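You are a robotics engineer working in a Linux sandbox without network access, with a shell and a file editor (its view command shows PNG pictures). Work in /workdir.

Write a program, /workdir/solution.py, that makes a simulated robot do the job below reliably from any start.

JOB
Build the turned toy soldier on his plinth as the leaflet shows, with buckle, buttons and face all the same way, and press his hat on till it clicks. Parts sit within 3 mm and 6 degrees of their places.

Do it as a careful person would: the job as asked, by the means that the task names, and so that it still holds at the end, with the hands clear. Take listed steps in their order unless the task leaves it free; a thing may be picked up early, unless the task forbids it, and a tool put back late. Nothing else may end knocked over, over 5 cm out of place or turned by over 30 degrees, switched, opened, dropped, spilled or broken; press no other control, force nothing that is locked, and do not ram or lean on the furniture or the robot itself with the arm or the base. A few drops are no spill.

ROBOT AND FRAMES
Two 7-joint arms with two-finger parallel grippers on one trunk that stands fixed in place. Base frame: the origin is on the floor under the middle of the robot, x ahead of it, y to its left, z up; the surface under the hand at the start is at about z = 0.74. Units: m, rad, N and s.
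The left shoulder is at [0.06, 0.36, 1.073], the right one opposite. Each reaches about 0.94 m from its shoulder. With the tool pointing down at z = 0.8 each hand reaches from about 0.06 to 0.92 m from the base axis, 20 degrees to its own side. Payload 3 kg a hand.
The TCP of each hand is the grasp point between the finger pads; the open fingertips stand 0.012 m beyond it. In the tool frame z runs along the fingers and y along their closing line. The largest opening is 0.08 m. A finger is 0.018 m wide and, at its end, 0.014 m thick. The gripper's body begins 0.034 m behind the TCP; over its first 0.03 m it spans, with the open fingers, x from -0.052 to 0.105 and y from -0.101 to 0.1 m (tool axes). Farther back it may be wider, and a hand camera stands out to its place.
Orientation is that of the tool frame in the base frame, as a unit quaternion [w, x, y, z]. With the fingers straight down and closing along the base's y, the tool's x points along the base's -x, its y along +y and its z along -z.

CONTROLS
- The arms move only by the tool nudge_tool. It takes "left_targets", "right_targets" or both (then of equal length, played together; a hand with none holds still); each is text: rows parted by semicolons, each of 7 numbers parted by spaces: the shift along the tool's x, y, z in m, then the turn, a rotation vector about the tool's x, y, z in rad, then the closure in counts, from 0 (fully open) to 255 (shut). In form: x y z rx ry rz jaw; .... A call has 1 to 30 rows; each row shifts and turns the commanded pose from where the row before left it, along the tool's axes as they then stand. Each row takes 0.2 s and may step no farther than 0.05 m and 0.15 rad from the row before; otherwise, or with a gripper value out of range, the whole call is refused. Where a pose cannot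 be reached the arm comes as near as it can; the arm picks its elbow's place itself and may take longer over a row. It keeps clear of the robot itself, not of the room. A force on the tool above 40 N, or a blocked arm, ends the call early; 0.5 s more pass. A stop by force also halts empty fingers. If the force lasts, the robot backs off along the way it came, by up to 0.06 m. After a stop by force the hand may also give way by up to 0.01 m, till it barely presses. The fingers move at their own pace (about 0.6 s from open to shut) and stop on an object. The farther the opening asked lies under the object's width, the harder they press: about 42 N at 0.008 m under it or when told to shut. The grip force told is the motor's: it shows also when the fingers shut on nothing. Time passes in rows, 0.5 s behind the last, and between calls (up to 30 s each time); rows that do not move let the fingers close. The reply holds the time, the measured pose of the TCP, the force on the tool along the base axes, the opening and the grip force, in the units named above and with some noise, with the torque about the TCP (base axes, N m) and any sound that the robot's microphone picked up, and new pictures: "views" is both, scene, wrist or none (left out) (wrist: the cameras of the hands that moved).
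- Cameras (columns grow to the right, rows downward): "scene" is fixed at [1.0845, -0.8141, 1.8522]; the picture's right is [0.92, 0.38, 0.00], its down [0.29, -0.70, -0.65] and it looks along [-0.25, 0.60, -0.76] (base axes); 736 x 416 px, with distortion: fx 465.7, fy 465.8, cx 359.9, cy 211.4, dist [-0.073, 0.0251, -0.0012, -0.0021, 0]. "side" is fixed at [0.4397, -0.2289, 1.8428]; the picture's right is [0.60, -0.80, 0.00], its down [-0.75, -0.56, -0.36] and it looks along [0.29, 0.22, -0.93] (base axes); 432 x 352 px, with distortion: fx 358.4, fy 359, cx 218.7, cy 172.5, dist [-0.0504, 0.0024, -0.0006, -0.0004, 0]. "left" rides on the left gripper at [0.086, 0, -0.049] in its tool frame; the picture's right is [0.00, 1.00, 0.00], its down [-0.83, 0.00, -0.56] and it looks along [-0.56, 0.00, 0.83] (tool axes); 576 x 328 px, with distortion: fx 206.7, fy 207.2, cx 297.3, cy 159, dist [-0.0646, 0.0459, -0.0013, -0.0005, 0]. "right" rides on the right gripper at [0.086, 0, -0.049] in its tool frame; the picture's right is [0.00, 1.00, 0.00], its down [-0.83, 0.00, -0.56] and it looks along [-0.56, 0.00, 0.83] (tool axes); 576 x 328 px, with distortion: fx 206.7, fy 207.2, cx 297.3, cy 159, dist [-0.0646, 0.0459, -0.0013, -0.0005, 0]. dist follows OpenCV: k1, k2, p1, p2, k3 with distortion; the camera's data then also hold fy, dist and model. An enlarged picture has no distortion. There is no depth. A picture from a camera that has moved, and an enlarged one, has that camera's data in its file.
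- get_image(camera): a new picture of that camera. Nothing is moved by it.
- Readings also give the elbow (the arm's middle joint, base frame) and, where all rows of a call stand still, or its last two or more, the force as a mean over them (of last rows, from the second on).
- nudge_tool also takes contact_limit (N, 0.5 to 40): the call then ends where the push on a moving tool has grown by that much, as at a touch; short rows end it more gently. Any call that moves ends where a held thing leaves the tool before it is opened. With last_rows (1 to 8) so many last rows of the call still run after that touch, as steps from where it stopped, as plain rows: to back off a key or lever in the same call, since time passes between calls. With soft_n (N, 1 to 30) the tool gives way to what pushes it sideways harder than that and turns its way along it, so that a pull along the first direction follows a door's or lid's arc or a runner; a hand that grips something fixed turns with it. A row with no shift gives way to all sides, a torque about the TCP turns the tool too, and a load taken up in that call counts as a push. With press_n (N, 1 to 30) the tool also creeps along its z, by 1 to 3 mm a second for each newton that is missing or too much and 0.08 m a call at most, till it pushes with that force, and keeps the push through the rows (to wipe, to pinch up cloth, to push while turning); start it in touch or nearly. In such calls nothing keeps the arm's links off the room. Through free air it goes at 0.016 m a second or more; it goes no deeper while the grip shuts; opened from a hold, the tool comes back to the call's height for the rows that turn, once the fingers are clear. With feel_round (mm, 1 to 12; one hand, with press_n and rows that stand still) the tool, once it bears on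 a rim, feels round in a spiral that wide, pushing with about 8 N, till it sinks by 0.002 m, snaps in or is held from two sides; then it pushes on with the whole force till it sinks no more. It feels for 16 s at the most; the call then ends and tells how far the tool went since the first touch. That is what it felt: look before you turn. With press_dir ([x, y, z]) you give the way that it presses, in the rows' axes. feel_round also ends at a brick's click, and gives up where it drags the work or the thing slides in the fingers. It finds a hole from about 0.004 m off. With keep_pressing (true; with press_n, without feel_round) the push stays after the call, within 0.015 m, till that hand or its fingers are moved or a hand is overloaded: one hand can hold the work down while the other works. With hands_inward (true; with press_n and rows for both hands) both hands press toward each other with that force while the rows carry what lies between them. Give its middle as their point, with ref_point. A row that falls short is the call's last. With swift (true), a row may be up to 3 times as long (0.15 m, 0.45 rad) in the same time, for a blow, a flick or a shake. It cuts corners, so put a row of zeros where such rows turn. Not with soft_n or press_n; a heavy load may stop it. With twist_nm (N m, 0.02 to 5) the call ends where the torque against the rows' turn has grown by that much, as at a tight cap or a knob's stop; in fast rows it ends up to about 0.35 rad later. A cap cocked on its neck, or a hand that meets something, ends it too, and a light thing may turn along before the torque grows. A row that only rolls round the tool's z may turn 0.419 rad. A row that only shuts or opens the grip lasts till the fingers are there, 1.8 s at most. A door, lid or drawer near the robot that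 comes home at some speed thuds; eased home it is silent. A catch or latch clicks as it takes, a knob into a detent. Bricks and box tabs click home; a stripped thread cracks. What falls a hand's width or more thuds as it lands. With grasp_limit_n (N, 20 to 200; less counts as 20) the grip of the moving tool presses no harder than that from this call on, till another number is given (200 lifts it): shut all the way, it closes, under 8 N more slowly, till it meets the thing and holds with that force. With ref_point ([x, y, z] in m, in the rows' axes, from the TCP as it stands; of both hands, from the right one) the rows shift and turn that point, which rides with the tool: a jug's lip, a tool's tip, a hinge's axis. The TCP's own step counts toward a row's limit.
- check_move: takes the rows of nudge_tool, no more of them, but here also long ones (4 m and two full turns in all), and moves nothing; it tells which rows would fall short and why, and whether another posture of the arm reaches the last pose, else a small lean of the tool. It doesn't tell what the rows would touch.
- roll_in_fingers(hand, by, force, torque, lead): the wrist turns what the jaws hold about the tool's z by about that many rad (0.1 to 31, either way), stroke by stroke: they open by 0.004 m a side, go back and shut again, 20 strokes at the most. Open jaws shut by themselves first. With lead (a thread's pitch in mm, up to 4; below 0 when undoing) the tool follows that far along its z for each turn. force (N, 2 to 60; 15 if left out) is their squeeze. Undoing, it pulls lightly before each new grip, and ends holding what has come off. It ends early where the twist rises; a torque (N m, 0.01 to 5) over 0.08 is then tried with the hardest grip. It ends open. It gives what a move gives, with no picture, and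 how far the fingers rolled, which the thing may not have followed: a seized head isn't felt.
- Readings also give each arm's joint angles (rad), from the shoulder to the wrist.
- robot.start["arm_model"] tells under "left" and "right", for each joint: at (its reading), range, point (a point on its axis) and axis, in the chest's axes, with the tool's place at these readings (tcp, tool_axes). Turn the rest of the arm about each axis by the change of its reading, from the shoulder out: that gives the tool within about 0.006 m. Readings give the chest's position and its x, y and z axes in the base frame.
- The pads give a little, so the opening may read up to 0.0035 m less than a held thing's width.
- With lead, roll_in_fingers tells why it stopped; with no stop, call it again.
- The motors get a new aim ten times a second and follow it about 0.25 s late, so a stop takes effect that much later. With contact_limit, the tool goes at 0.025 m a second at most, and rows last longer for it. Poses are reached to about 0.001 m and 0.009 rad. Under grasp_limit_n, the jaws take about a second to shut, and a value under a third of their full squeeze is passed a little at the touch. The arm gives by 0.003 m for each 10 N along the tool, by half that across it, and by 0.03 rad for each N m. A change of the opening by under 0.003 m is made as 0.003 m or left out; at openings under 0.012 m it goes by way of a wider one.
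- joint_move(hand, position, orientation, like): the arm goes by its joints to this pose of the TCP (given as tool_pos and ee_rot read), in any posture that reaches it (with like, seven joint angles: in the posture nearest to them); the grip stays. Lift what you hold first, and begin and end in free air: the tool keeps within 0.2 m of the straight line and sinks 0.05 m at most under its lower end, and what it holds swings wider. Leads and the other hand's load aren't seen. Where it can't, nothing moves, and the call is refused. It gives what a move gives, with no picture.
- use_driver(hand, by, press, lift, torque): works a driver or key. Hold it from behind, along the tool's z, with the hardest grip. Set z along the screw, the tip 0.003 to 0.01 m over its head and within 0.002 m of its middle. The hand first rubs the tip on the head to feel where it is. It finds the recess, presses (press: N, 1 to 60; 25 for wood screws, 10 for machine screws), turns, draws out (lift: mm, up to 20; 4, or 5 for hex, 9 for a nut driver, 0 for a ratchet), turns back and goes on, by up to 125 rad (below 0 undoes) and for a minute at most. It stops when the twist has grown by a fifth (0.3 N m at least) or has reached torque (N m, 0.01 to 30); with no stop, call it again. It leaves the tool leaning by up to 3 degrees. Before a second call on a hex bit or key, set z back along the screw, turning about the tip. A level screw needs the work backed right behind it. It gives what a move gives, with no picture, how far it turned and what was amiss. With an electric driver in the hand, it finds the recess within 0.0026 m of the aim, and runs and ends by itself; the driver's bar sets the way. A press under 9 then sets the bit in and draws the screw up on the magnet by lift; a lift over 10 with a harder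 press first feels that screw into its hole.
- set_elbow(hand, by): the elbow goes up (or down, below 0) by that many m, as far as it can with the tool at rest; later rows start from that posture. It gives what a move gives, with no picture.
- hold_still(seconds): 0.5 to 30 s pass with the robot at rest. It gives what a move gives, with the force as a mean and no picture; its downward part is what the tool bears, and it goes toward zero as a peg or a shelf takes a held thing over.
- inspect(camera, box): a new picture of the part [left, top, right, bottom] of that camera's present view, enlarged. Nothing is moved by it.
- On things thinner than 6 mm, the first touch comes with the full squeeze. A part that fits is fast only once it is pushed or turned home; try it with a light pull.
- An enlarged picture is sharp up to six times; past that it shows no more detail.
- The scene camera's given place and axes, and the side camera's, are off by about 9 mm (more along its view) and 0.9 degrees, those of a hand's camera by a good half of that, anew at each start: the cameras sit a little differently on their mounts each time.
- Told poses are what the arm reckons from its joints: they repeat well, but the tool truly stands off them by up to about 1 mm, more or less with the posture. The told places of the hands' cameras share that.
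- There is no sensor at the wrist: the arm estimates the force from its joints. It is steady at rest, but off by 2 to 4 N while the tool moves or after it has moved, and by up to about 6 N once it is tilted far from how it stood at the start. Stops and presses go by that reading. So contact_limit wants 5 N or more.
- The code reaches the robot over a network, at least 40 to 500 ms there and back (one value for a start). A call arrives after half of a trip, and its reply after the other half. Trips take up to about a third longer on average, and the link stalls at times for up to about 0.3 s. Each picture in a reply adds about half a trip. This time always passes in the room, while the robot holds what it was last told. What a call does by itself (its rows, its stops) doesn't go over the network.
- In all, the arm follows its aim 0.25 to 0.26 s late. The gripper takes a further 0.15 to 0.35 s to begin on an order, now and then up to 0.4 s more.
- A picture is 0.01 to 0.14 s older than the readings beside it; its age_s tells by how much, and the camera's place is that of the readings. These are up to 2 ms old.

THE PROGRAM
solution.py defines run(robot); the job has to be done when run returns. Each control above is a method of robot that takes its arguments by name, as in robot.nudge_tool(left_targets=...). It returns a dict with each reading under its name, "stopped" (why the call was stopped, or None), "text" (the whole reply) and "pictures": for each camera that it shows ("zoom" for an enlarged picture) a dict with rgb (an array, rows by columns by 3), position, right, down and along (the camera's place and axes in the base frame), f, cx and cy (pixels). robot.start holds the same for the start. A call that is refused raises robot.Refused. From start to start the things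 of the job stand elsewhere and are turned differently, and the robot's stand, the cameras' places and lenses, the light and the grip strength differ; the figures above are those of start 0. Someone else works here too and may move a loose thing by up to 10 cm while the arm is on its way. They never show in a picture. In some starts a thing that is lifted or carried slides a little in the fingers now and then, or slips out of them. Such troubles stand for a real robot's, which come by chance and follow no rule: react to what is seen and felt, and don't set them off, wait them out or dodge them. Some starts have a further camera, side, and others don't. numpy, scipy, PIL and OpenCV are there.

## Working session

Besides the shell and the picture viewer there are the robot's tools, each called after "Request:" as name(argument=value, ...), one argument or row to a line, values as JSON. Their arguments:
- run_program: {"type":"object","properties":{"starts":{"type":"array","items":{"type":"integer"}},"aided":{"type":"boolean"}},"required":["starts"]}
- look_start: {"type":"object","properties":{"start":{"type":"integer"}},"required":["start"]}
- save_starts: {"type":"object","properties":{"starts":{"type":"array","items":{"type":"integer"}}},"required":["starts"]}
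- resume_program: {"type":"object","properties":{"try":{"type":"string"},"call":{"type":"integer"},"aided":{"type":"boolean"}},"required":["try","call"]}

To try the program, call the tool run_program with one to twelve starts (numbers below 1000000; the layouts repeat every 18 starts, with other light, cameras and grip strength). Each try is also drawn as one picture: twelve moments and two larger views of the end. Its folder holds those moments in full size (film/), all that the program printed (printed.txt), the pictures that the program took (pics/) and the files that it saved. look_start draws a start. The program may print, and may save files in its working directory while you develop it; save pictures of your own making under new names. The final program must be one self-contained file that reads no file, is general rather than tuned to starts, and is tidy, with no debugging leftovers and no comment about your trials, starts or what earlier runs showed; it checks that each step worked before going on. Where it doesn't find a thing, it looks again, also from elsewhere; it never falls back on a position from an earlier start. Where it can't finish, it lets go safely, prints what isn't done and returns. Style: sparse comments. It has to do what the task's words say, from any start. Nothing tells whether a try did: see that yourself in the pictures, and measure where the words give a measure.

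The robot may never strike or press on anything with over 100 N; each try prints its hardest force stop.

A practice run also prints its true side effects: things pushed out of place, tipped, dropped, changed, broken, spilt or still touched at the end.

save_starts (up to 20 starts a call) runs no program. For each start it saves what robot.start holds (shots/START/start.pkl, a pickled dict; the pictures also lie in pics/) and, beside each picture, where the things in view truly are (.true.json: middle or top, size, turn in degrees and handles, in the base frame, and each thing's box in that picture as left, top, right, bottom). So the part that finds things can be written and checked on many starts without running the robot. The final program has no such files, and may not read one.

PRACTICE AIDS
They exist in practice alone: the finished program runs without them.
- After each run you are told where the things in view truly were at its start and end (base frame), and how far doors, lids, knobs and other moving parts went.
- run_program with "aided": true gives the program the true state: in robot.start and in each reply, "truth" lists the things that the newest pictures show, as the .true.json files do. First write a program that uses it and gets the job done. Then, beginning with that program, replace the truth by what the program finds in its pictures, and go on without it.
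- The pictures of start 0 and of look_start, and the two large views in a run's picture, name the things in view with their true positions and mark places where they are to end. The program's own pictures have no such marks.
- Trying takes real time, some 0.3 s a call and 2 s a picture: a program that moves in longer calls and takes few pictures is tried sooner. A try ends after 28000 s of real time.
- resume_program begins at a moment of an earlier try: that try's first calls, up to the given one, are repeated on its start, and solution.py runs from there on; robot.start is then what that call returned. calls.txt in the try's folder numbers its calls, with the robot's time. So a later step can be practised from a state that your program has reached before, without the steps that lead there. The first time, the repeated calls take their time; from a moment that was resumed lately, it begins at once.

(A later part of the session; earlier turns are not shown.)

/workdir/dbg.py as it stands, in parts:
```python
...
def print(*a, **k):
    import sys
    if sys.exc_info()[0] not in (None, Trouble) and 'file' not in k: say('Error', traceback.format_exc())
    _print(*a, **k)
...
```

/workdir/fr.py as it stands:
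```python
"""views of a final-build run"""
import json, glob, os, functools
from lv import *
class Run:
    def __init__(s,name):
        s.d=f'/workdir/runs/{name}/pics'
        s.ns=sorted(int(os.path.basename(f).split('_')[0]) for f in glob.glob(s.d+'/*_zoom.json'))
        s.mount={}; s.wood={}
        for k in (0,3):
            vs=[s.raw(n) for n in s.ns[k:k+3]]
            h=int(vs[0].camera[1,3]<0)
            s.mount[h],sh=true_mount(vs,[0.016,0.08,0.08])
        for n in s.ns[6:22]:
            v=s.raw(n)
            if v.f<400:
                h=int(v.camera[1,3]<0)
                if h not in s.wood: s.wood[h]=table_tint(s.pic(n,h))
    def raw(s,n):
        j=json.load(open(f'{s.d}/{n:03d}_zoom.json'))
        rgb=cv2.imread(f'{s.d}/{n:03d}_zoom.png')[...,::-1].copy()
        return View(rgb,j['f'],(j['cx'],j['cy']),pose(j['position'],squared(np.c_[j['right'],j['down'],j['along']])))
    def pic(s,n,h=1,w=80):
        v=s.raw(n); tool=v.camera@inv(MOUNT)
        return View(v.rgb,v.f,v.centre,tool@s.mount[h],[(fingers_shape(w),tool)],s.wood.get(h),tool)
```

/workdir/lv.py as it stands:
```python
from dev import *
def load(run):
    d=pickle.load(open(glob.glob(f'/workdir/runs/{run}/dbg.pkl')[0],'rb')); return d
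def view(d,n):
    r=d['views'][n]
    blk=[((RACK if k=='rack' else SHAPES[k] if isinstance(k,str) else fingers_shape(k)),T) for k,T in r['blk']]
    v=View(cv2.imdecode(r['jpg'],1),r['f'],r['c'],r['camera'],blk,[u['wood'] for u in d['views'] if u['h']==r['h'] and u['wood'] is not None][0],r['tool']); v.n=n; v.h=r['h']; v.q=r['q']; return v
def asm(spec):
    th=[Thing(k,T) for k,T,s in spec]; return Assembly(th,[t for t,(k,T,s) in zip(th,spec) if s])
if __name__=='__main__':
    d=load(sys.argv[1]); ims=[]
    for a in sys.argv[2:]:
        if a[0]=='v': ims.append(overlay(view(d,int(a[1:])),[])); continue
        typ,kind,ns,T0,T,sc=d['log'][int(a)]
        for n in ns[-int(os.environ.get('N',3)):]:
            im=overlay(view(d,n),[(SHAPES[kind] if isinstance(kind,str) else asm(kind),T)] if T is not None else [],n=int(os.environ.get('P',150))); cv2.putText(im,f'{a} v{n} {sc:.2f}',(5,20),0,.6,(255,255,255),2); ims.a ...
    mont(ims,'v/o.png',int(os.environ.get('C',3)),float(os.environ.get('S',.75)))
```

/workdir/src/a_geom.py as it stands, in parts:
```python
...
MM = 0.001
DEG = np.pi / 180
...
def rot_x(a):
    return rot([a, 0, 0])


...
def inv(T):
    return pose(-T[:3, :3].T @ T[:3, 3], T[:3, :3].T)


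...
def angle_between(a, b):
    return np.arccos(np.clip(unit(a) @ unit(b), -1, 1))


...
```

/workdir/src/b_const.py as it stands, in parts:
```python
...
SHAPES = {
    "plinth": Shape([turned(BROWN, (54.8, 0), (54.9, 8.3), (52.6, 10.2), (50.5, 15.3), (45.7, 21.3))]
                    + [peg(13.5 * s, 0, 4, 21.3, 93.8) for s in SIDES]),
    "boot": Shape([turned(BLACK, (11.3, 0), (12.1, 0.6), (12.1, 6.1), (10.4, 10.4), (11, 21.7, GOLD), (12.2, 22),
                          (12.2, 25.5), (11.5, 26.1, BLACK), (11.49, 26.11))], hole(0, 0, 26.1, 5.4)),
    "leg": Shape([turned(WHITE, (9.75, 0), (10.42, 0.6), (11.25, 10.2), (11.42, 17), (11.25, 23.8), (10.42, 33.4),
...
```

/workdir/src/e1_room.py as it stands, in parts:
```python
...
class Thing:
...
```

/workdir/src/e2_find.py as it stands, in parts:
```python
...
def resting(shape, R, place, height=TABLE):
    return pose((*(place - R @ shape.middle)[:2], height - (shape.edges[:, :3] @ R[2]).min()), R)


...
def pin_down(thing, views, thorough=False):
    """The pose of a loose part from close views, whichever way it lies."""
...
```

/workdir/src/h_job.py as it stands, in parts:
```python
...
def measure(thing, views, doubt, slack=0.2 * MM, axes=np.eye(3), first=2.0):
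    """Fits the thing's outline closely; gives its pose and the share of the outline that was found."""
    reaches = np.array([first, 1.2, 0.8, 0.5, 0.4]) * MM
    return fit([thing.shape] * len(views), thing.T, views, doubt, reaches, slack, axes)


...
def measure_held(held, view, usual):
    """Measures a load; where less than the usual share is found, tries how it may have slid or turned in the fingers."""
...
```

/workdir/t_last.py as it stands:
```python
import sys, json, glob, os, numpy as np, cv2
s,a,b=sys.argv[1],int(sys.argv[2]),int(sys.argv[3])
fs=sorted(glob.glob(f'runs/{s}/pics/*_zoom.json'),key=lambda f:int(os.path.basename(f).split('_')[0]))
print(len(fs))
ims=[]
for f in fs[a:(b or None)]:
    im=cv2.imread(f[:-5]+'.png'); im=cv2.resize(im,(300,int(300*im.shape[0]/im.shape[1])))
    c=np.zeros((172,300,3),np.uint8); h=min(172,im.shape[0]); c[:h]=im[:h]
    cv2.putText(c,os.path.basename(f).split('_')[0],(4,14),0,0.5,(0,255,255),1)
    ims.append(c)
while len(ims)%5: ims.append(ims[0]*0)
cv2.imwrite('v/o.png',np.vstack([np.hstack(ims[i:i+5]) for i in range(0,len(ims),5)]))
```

View /workdir/v/o.png

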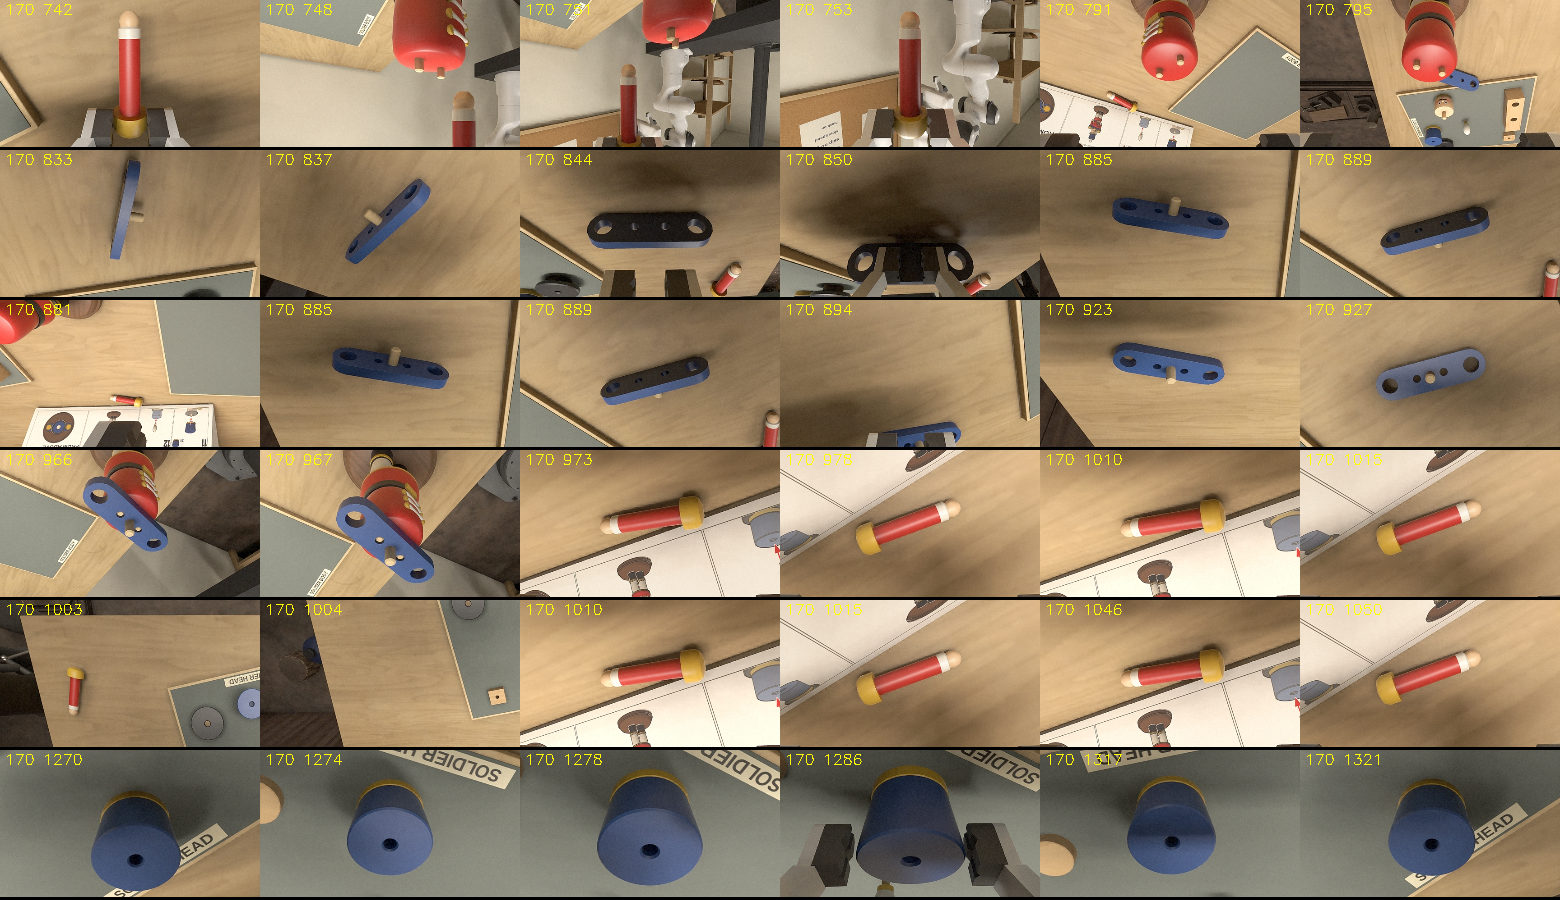

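```bash
cd /workdir && python3 t_last.py 052_start170 132 167; sed -n '625,730p' runs/052_start170/calls.txt | awk '{printf "%s:%s:%s ", $1,$2,substr($4,1,4)}'; ls runs/052_start170/film
```

```text
347
625:967.1:insp 626:971.1:nudg 627:972.2:hold 628:972.4:insp 629:975.4:nudg 630:976.5:hold 631:976.7:insp 632:978.3:join 633:979.3:join 634:981.6:nudg 635:982.8:hold 636:982.9:insp 637:985.4:nudg 638:986.6:hold 639:986.8:insp 640:990.4:nudg 641:991.6:hold 642:991.8:insp 643:992.8:nudg 644:993.6:nudg 645:994.5:nudg 646:996.9:nudg 647:1001.8:nudg 648:1003.0:hold 649:1003.1:insp 650:1004.5:nudg 651:1005.9:nudg 652:1007.4:nudg 653:1009.0:nudg 654:1011.2:join 655:1013.2:join 656:1014.3:hold 657:1014.5:insp 658:1014.7:insp 659:1018.0:join 660:1020.0:join 661:1021.1:hold 662:1021.4:insp 663:1021.6:insp 664:1029.3:join 665:1030.4:hold 666:1030.6:insp 667:1034.0:join 668:1036.6:join 669:1037.7:hold 670:1037.9:insp 671:1041.8:nudg 672:1043.8:join 673:1045.7:join 674:1047.7:join 675:1049.7:join 676:1050.8:hold 677:1051.0:insp 678:1053.0:nudg 679:1053.8:nudg 680:1055.5:nudg 681:1057.1:nudg 682:1058.3:hold 683:1058.5:insp 684:1059.9:nudg 685:1061.6:nudg 686:1062.8:nudg 687:1064.0:hold 688:1064.2:insp 689:1069.3:join 690:1071.0:join 691:1072.8:nudg 692:1074.0:hold 693:1074.1:insp 694:1076.1:nudg 695:1077.2:hold 696:1077.4:insp 697:1079.4:hold 698:1079.6:insp 699:1081.8:join 700:1084.6:join 701:1086.5:join 702:1088.9:nudg 703:1091.4:nudg 704:1092.6:nudg 705:1094.1:nudg 706:1095.5:nudg 707:1097.0:nudg 708:1099.1:join 709:1101.1:join 710:1103.1:join 711:1105.1:join 712:1106.2:hold 713:1106.4:insp 714:1106.6:insp 715:1108.7:join 716:1109.8:hold 717:1110.0:insp 718:1110.2:insp 719:1110.4:insp 720:1110.6:insp 721:1114.9:join 722:1117.3:join 723:1119.6:join 724:1120.7:hold 725:1120.9:insp 726:1121.1:insp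 727:1123.2:join 728:1124.3:hold 729:1124.5:insp 730:1124.7:insp 00_0s.png
01_48s.png
02_128s.png
03_200s.png
04_311s.png
05_478s.png
06_737s.png
07_910s.png
08_1134s.png
09_1406s.png
10_1731s.png
11_2117s.png
```

View /workdir/v/o.png

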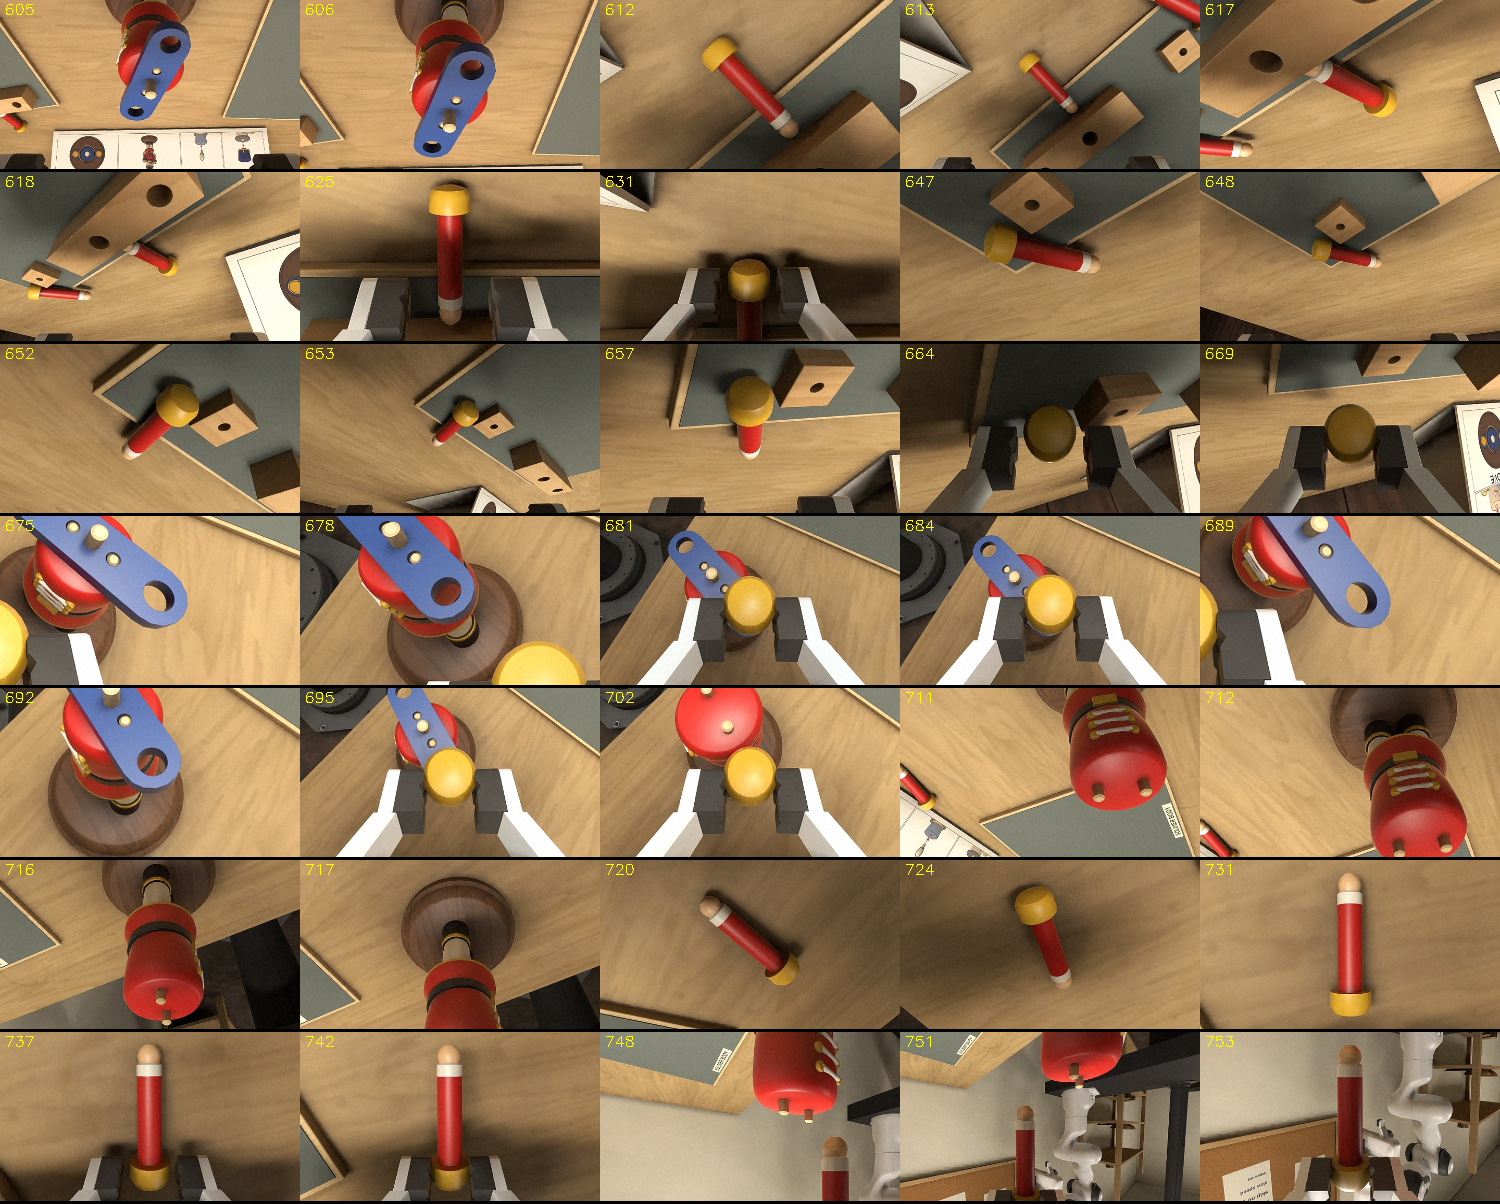

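```bash
cd /workdir && cat > t170.py <<'E'
from fr import *
r=Run('052_start170')
vs=[r.pic(n) for n in (647,652)]
th=pin_down(Thing('arm',resting(SHAPES['arm'],rot_x(1.5),np.array([0.887,-0.35,0]))),vs); print(th.middle,th.score)
v=r.pic(664,w=28); T,s=measure(th,[r.pic(657,w=28),v],[0.001]*3+[0.01]*3,0.1*MM)
L=inv(v.tool)@T; usual=0
for n in (669,681,684,695,702):
    v=r.pic(n,w=20); X,s=measure_held(Thing('arm',v.tool@L),v,usual or 1.0); usual=max(usual,s); M=inv(v.tool)@X
    print(n,f'{s:.2f} turned by {angle_between(M[:3,2],L[:3,2])/DEG:.1f}; axis to camera {angle_between(v.camera[:3,3]-v.tool[:3,3],X[:3,2])/DEG:.0f}'); L=M
for kind in ('arm','plume'):
    out=[]
    for p in sorted(glob.glob('runs/0[345]*/dbg.pkl')):
        d=pickle.load(open(p,'rb')); seen=None
        for typ,k,ns,T0,T,sc in d['log']:
            if typ=='held' and k==kind:
                u=d['views'][ns[0]]; a=angle_between(u['camera'][:3,3]-u['tool'][:3,3],T0[:3,2])/DEG
                out.append((round(a/10)*10,angle_between(T[:3,2],T0[:3,2])/DEG,p))
    for a in sorted({o[0] for o in out}):
        t=[o[1] for o in out if o[0]==a]; print(kind,a,len(t),'max turn %.1f'%max(t),sorted({o[2][5:-8] for o in out if o[0]==a})[:6] if a<35 else '')
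E
python3 t170.py
```

```text
[ 0.89 -0.35  0.76] 0.7509386629553728
669 0.61 turned by 0.4; axis to camera 5
681 0.65 turned by 0.1; axis to camera 5
684 0.64 turned by 0.1; axis to camera 5
695 0.61 turned by 0.2; axis to camera 5
702 0.59 turned by 0.2; axis to camera 5
arm 10 9 max turn 7.8 ['031_start98', '038_start8', '051_start152']
arm 30 21 max turn 2.7 ['032_start107', '033_start114', '044_start5028', '044_start5046', '044_start5049', '048_start143']
arm 40 93 max turn 2.4 
arm 90 12 max turn 1.1 
arm 100 9 max turn 5.3 
arm 110 61 max turn 3.9 
arm 120 57 max turn 3.6 
arm 130 9 max turn 1.1 
arm 140 12 max turn 1.6 
plume 40 1 max turn 0.2 
plume 50 6 max turn 6.4 
plume 60 121 max turn 13.0 
plume 70 3 max turn 3.7 
plume 140 7 max turn 4.5 
plume 150 4 max turn 5.2 
```

```bash
cd /workdir && cmp solution.py bak/final052.py && echo same && wc -l solution.py && grep -n "side_grips" -r src | head && sed -n '/def side_grips/,/^def [a-z]/p' src/g_plan.py
```

```text
same
2249 solution.py
src/g_plan.py:13:def side_grips(kind, band=0, rough=False):
src/g_plan.py:186:    return plan_move(hand, thing, side_grips(step.kind), partial(seatings, step, seat), step.depth * MM + 0.015)
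src/g_plan.py:236:    families = [side_grips(thing.kind, band, True) for band in range(len(kind.bands))]
src/h_job.py:485:        plan = plan_move(hand, hat, side_grips("hat"), partial(seatings, STEPS[-2], hat.T), 0.01)
def side_grips(kind, band=0, rough=False):
    """A rough grip may press on buckle, buttons or nose; it will do to shift a part, but not to build it in."""
    low, high, width = KINDS[kind].bands[band]
    fold = KINDS[kind].fold
    sides = [a for a in range(0, 360 // fold, 15) if fold == 2 or rough or abs(a % 180 - 90) <= 30] if fold else [0]
    steepest = 150 if rough or not fold else 70
    middles = np.array([(x, 0, z) for x in (-5, -2.5, 0, 2.5, 5) for z in np.arange(3, 11.1)])
    line = np.linspace(low - high, high - low, 21)[:, None] / 2
    poses, costs = [], []
    for side, pitch in itertools.product(sides, range(-steepest, steepest + 1, 10)):
        R = rot_z(side * DEG) @ rot_y(pitch * DEG) @ DOWN
        p = middles[:, None] + line * R[2]
        on_pad = (abs(p[..., 0]) < 7.5) & (p[..., 2] > -5) & (p[..., 2] < np.minimum(11.6, 17 - abs(p[..., 0])))
        held = on_pad.mean(1) * (high - low)
        poses.append([pose(((low + high) / 2 * UP - R @ m) * MM, R) for m in middles])
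        cost = 1.2 * (1 - held / (high - low)) + 0.03 * np.hypot(middles[:, 0], middles[:, 2] - 3)
        cost += fold == 1 and abs(side % 180 - 90) > 30
        if not rough:
            _, down, along = apply(inv(poses[-1][0] @ MOUNT), -0.03 * UP)
            cost += 0.15 * (pitch * DEG) ** 2 + 4 * max(np.arctan2(-down, along) - 0.45, 0)
            cost += 2 * max(0.7 - angle_between(R @ MOUNT[:3, 3], UP), 0) * (not KINDS[kind].steady)
        cost[(held < min(4.0, 0.9 * (high - low))) | (middles[:, 0] != 0) & (pitch == 0)] = np.inf
        costs.append(cost)
    return Grips(np.array(poses), np.array(costs), width * MM, (width + (10 if fold == 1 else 7)) * MM)


def end_grips(kind):
```

```bash
cd /workdir && cat src/g_plan.py
```

```text
# ---------------------------------------------------------------- choosing a grip

@dataclass
class Grips:
    """Tool poses in the part's frame, by turn and by place on the pads, and how poor a hold each is."""
    poses: np.ndarray
    cost: np.ndarray
    width: float
    opening: float


@lru_cache(None)
def side_grips(kind, band=0, rough=False):
    """A rough grip may press on buckle, buttons or nose; it will do to shift a part, but not to build it in."""
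    low, high, width = KINDS[kind].bands[band]
    fold = KINDS[kind].fold
    sides = [a for a in range(0, 360 // fold, 15) if fold == 2 or rough or abs(a % 180 - 90) <= 30] if fold else [0]
    steepest = 150 if rough or not fold else 70
    middles = np.array([(x, 0, z) for x in (-5, -2.5, 0, 2.5, 5) for z in np.arange(3, 11.1)])
    line = np.linspace(low - high, high - low, 21)[:, None] / 2
    poses, costs = [], []
    for side, pitch in itertools.product(sides, range(-steepest, steepest + 1, 10)):
        R = rot_z(side * DEG) @ rot_y(pitch * DEG) @ DOWN
        p = middles[:, None] + line * R[2]
        on_pad = (abs(p[..., 0]) < 7.5) & (p[..., 2] > -5) & (p[..., 2] < np.minimum(11.6, 17 - abs(p[..., 0])))
        held = on_pad.mean(1) * (high - low)
        poses.append([pose(((low + high) / 2 * UP - R @ m) * MM, R) for m in middles])
        cost = 1.2 * (1 - held / (high - low)) + 0.03 * np.hypot(middles[:, 0], middles[:, 2] - 3)
        cost += fold == 1 and abs(side % 180 - 90) > 30
        if not rough:
            _, down, along = apply(inv(poses[-1][0] @ MOUNT), -0.03 * UP)
            cost += 0.15 * (pitch * DEG) ** 2 + 4 * max(np.arctan2(-down, along) - 0.45, 0)
            cost += 2 * max(0.7 - angle_between(R @ MOUNT[:3, 3], UP), 0) * (not KINDS[kind].steady)
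        cost[(held < min(4.0, 0.9 * (high - low))) | (middles[:, 0] != 0) & (pitch == 0)] = np.inf
        costs.append(cost)
    return Grips(np.array(poses), np.array(costs), width * MM, (width + (10 if fold == 1 else 7)) * MM)


def end_grips(kind):
    """Grips that close along the part's axis; the yoke is taken by its plate, beside the peg."""
    length, beside = (0.009, 0.024) if kind == "yoke" else (SHAPES[kind].height, 0.0)
    depths = {"arm": (5, 7, 8, 9, 10), "yoke": (-2, 0, 2, 4, 6)}.get(kind, (3, 6, 9, 11, 13))
    middles = np.array([(x, 0, z) for x in (-7, -6, -5, -4, -2, 0, 2, 4, 5, 6, 7) for z in depths]) * MM
    turns = [rot_z(a * DEG) @ rot_x(s * np.pi / 2) for s in SIDES for a in (range(0, 360, 20) if beside else [0])]
    poses = [[pose((beside, 0, length / 2) - R @ m, R) for m in middles] for R in turns]
    cost = 150 * np.maximum(abs(middles[:, 0]) + 0.003, middles[:, 2])
    return Grips(np.array(poses), np.tile(cost, (len(turns), 1)), length, min(length + 0.008, WIDEST))


def spins(kind, T, steps=24):
    """All poses that the part's symmetry makes the same as T."""
    ways_up = [T, T @ pose(SHAPES[kind].height * UP, rot_x(np.pi))] if kind == "leg" and abs(T[2, 2]) < 0.7 else [T]
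    return [U @ pose(R=rot_z(a)) for U in ways_up for a in np.linspace(0, 2 * np.pi, KINDS[kind].fold or steps, endpoint=False)]


def turned_about(T, pivot, R):
    return pose(pivot, R) @ pose(-pivot) @ T


def backed(T, by):
    return T @ pose((0, 0, -by))


class Site:
    """The cost of each grip on a thing in any of several poses, worked out closely only on demand."""

    def __init__(self, hand, thing, grips, poses, cost, opening, rise, taking):
        self.hand, self.thing, self.opening, self.rise, self.taking = hand, thing, opening, rise, taking
        self.tools = poses[:, None] @ grips[:, :, None]
        self.dip = 1.1 * CLEARANCE * taking  # to take a flat part deeply, the fingertips may graze what it lies on
        self.cost = cost + np.zeros(self.tools.shape[:3])
        lowest = (self.tools[..., 2, :3] @ finger_points(opening, dense=False).T).min(-1) + self.tools[..., 2, 3]
        self.cost[(self.tools[..., 2, 2] > 0.2) | (lowest + self.dip < TABLE + CLEARANCE)] = np.inf
        turn, which = np.nonzero(np.isfinite(self.cost).any(1))
        tools = self.tools[turn, np.where(np.isfinite(self.cost), lowest, 0)[turn, :, which].argmax(1), which]
        clear = hand.room.gap(spread(tools, PALM_POINTS[False]), [thing], far=0.001).min(1) > -0.002
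        tools[:, :3, 3] += 0.005 * unit(hand.chain.shoulder - tools[:, :3, 3])
        self.q, reach = np.zeros((*self.cost.shape[::2], 7)), np.full(len(tools), np.inf)
        if clear.any():
            self.q[turn[clear], which[clear]], reach[clear] = hand.postures(tools[clear], 5, travel=0.03)
        for failed in hand.room.mishaps:
            reach += 1.5 * (np.linalg.norm((tools - failed) * (1, 1, 1, 10), axis=(1, 2)) < 0.45)
        self.cost[turn, :, which] += reach[:, None]
        self.tight, self.stage = np.zeros(self.cost.shape), np.zeros(self.cost.shape, int)

    def total(self):
        return self.cost + self.tight + 0.05 * (2 - self.stage)

    def narrow(self):
        """Drops the turns that are no good; tells which are left."""
        kept = np.isfinite(self.cost + self.tight).any((1, 2))
        self.tools, self.cost, self.q, self.tight, self.stage = (
            a[kept] for a in (self.tools, self.cost, self.q, self.tight, self.stage))
        return kept

    def best(self):
        """The index of the cheapest grip and pose that are clear, if there is one."""
        while np.isfinite(self.total().min()):
            index = np.unravel_index(self.total().argmin(), self.cost.shape)
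            if self.stage[index] == 2:
                return index
            self.refine(index)
        return None

    def refine(self, index):
        """First the hand in all grips of that turn at once, then this grip with its ways in and out."""
        if self.stage[index] == 0:
            index = (index[0], np.flatnonzero(np.isfinite(self.cost[index[0], :, index[2]])), index[2])
            gap = self.gaps(self.tools[index])
            gap *= self.hand.chain.solve(self.tools[index], np.tile(self.q[index[::2]], (len(gap), 1)), 12)[1]
        else:
            tool = self.tools[index]
            raised = np.array([shifted(tool, s * self.rise * UP) for s in (0.15, 0.4, 0.7, 1)])
            gap = min(self.gaps(np.array([backed(tool, d) for d in (0, 0.008, 0.018, 0.032, 0.05)])).min(),
                      self.gaps(raised, carrying=True).min())
            gap *= self.hand.chain.solve(np.array([backed(tool, 0.05), raised[-1]]), np.tile(self.q[index[::2]], (2, 1)))[1].all()
        self.tight[index] = np.where(gap > CLEARANCE, 0.5 * (1 - gap / 0.008) ** 2, np.inf)
        self.stage[index] += 1

    def gaps(self, tools, carrying=False):
        room, thing = self.hand.room, self.thing
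        fingers, own = spread(tools, finger_points(self.opening)), self.taking and not carrying
        gap = room.gap(fingers + self.dip * UP, [thing], far=0.008).min(1)
        gap = np.minimum(gap, room.palm_gap(tools, [] if own else [thing]) - 0.002)
        return np.where(thing.shape.distance(apply(inv(thing.T), fingers)).min(1) > CLEARANCE, gap, 0) if own else gap


@dataclass
class Plan:
    hand: Hand
    cost: float
    grips: Grips
    opening: float
    take: np.ndarray  # the tool in the frame of the thing as it lies
    grip: np.ndarray  # the tool in the frame of the thing once it is held
    end: np.ndarray
    postures: list
    rough: bool


def plan_move(hand, thing, grips, endings, rise, held=None, opening=None):
    """The best grip that takes the thing and leaves it in one of the end poses for that grip's turn, or None.

    The closing fingers may first turn the thing into the pose that it is held in."""
    starts, opening = spins(thing.kind, thing.T if held is None else held, 72 if opening else 24), opening or grips.opening
    take = Site(hand, thing, grips.poses, np.array([starts]), grips.cost[..., None], opening, 0.03, True)
    if take.best() is None:
        return None
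    poses = grips.poses[take.narrow()]
    ends, extra = endings(poses[:, 0, :3, :3])
    possible = np.where(np.isfinite(take.total()).any(2), 0, np.inf)
    sites = [take, Site(hand, thing, poses, ends, possible[..., None] + extra[:, None], grips.opening, rise, False)]
    for _ in range(3000):
        costs = [site.total() for site in sites]
        total = costs[0].min(2) + costs[1].min(2)
        if np.isinf(total.min()):
            break
        g = np.unravel_index(total.argmin(), total.shape)
        picks = [(*g, cost[g].argmin()) for cost in costs]
        stages = [site.stage[index] for site, index in zip(sites, picks)]
        if min(stages) == 2:
            return Plan(hand, total[g], grips, opening, inv(thing.T) @ take.tools[picks[0]], poses[g], ends[picks[1][::2]],
                        [site.q[index[::2]] for site, index in zip(sites, picks)], held is not None)
        sites[np.argmin(stages)].refine(picks[np.argmin(stages)])
    return None


def plan_onward(hand, endings, rise):
    """The best end pose for the load as it now sits in the fingers, or None."""
    grip = inv(hand.load.T)
    ends, extra = endings(grip[None, :3, :3])
    site = Site(hand, Thing(hand.load.kind, hand.tcp @ hand.load.T), grip[None, None], ends, extra, hand.opening, rise, False)
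    index = site.best()
    return index and Plan(hand, site.total()[index], None, hand.opening, None, grip, ends[index[::2]],
                          [None, site.q[index[::2]]], False)


def seatings(step, seat, turns):
    """For each turn of a grip: poses to let the part go in, and their costs."""
    drops = (0.001, 0.006, 0.012) if step.depth > 40 else (0.001,)
    ends = np.tile([shifted(T, drop * UP) for drop in drops for T in spins(step.kind, seat)], (len(turns), 1, 1, 1))
    return ends, 40 * (ends[..., 2, 3] - seat[2, 3])


def plan_step(hand, thing, step, seat):
    return plan_move(hand, thing, side_grips(step.kind), partial(seatings, step, seat), step.depth * MM + 0.015)


def free_spots(room, thing, hands):
    """Level places that lie well clear of everything else, within easy reach of all these hands."""
    size, ring = thing.shape.size, np.linspace(0, 2 * np.pi, 16, endpoint=False)
    ring = np.c_[np.cos(ring), np.sin(ring), 0 * ring] * (size + 0.006) + 0.002 * UP
    spots = np.concatenate([plan_grid(z, 0.015).reshape(-1, 3) for z in (TABLE, TABLE + 0.009)])
    level = (abs(room.gap(spots[:, None] + ring, [thing]) - 0.002) < 0.001).all(1)
    spots = spots[level & (within(room.top, spots) > size + 0.015)]
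    apart = np.min([np.linalg.norm((spots - t.middle)[:, :2], axis=1) - t.shape.size - 0.05 * t.built
                    for t in room.things if t is not thing and t.kind in KINDS], axis=0) - size
    apart = np.minimum(apart, room.gap(spots + 0.03 * UP, [thing], far=0.021) * 4 - 0.014)
    cost = 25 * np.maximum(0.07 - apart, 0) + 8 * np.maximum(spots[:, 1] + 0.2 - room.wall, 0)
    cost += sum(8 * abs(np.linalg.norm((spots - hand.chain.shoulder)[:, :2], axis=1) - 0.62) for hand in hands)
    cost += 2 * np.linalg.norm(spots - thing.middle, axis=1) + 20 * np.maximum(0.07 - within(room.top, spots), 0)
    cost += 0.5 * sum(np.linalg.norm((spots - tool[:3, 3])[:, :2], axis=1) < 0.06 for tool in room.mishaps)
    cost[apart < 0.015] = np.inf
    for _ in range(3):
        if np.isfinite(cost.min()):
            spot = spots[cost.argmin()]
            cost[np.linalg.norm(spots - spot, axis=1) < 0.07] = np.inf
            yield spot


def put_downs(thing, spot, builder, anyhow, turns):
    """For each turn of a grip: poses at the spot with the closing line level, and their costs.

    Best is upright or near enough to fall upright, then lying with the top toward the builder's shoulder."""
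    kind, shape, away = KINDS[thing.kind], thing.shape, unit((spot - builder.chain.shoulder) * (1, 1, 0))
    tools, drops = zip(*[(rot_z(heading(away) + yaw * DEG) @ rot_y(pitch * DEG) @ DOWN, drop) for yaw in range(0, 360, 45)
                         for pitch in range(-40, 81, 10) for drop in (0.0, 0.01)[:1 + anyhow]])
    R = np.array(tools) @ turns.transpose(0, 2, 1)[:, None]
    tilt, fallen = np.round(np.arccos(R[..., 2, 2].clip(-1, 1)) / DEG), thing.T[2, 2] < 0.7
    cost = np.full(tilt.shape, 8.0 if anyhow else np.inf) + tilt / 90
    for rest in [t for t in kind.tilts + kind.fallen if 70 < t < 140 and (fallen or not kind.steady)]:
        lying = 2 + 0.6 * np.arccos((-R[..., 2] @ away).clip(-1, 1)) ** 2 + abs(tilt - rest) / 8 + max(rest - 100, 0) / 5
        cost = np.where(abs(tilt - rest) <= 16, np.minimum(lying, cost), cost)
    if kind.steady:
        standing = 1.5 * tilt / kind.steady + 0.3 * (R[..., 0] @ away) ** 2 * (kind.fold == 1)
        cost = np.where(tilt <= kind.steady * (fallen or anyhow), standing, cost)
    poses = np.tile(np.eye(4), (*tilt.shape, 1, 1))
    poses[..., :3, :3], poses[..., :3, 3] = R, spot - R @ shape.middle
    poses[..., 2, 3] = spot[2] + np.where(tilt < 70, 0.001, 0.003) + drops - (R[..., 2, :] @ shape.edges[::5, :3].T).min(-1)
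    return poses, cost + 200 * np.array(drops)


def rough_holds(room, thing):
    """Ways to take the thing, the plainest first: grips, the pose it turns into as the fingers shut, the opening."""
    kind = KINDS[thing.kind]
    families = [side_grips(thing.kind, band, True) for band in range(len(kind.bands))]
    yield from ((grips, thing.T, grips.opening) for grips in families)
    if thing.kind == "yoke" and thing.T[2, 2] < -0.3:
        yield end_grips("yoke"), resting(thing.shape, swing(thing.T[:3, 2], thing.T[:3, 2] * (1, 1, 0)) @ thing.T[:3, :3],
                                         thing.middle, apply(thing.T, thing.shape.corners)[:, 2].min()), 0.045
    if abs(thing.T[2, 2]) < 0.5 and not kind.fold:
        if thing.kind in ("arm", "boot", "leg"):
            axis, grips = thing.T[:3, 2], end_grips(thing.kind)
            yield grips, thing.T, grips.opening
            if abs(axis[2]) < 0.13:
                yield grips, turned_about(thing.T, thing.T[:3, 3], swing(axis, axis * (1, 1, 0))), grips.opening
        for leeway, skew in itertools.product((0.002, 0.012), (15, -15, 30, -30, 45, -45, 58, -58)):
            for grips, (low, high, _) in zip(families, kind.bands):
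                pivot = apply(thing.T, (low + high) / 2 * MM * UP)
                turned_by = [turned_about(thing.T, pivot, rot_z(s * skew * DEG)) for s in (0.5, 1)]
                opening = grips.width / np.cos(skew * DEG) + 0.022 * abs(np.tan(skew * DEG)) + 0.007
                if opening < WIDEST and room.gap(spread(np.array(turned_by), thing.shape.spots[:, :3]), [thing]).min() > -leeway:
                    yield grips, turned_by[1], opening


def plan_shift(hand, thing, builder):
    """A move to a free place where the builder can take the thing well."""
    spots = list(free_spots(hand.room, thing, {hand, builder}))
    for (grips, held, opening), spot in itertools.product(rough_holds(hand.room, thing), spots):
        plan = plan_move(hand, thing, grips, partial(put_downs, thing, spot, builder, False), 0.03, held, opening)
        if plan:
            return plan
    return None


def plan_unload(hand, builder):
    thing = Thing(hand.load.kind, hand.tcp @ hand.load.T)
    for spot in free_spots(hand.room, thing, {hand, builder}):
        plan = plan_onward(hand, partial(put_downs, thing, spot, builder, True), 0.03)
        if plan:
            return plan
    raise Trouble(f"no place to set the {thing.kind} down")


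def centred(lying, grip):
    """How a part will sit in the tool once the fingers have shut on its sides: midway and square to them."""
    axis, point = lying[:3, 2], apply(lying, grip[2, 3] * UP)
    return shifted(turned_about(lying, point, swing(axis, axis * (1, 0, 1))), (0, -point[1], 0))


def side_views(hand, tool, point):
    """Two poses of the tool, near the given one and turned alike, from which the point shows well and from two sides."""
    probes = point + lattice((0.016, 0.016, 0), 0.016) - 0.004 * UP
    blockers = [(fingers_shape(round(hand.width / MM)), np.eye(4)), (hand.load.shape, hand.load.T)]
    best = (0.0, [tool])
    for pitch in (0, 20, -20, 40, -40):
        tools = np.array([shifted(tool @ pose(R=rot_y(pitch * DEG)), shift + 0.03 * UP)
                          for shift in lattice((0.06, 0.06, 0.015), 0.03)])
        q, reached = hand.chain.solve(tools, np.tile(hand.q, (len(tools), 1)), 12)
        worth = 1.0 * (reached & hand.free(q) & hand.free((q + hand.q) / 2))
        for k in np.flatnonzero(worth):
            local = apply(inv(tools[k]), probes)
            seen = apply(inv(hand.mount), local)
            shown = (abs(seen[:, :2]) < seen[:, 2:] * (1.0, 0.62)).all(1)
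            for shape, T in blockers:
                shown &= ~hidden(local, hand.mount[:3, 3], shape, T, 1 * MM)
            worth[k] = shown.mean() * 0.15 / np.linalg.norm(seen, axis=1).mean()
        sights = unit((tools @ hand.mount)[:, :3, 3] - point)
        pairs = np.outer(worth, worth) * np.minimum(np.linalg.norm(sights[:, None] - sights, axis=-1) + 0.01, 0.7)
        best = max(best, (pairs.max(), tools[list(np.unravel_index(pairs.argmax(), pairs.shape))]), key=lambda b: b[0])
        if best[0] > 0.15:
            break
    return best[1]
```

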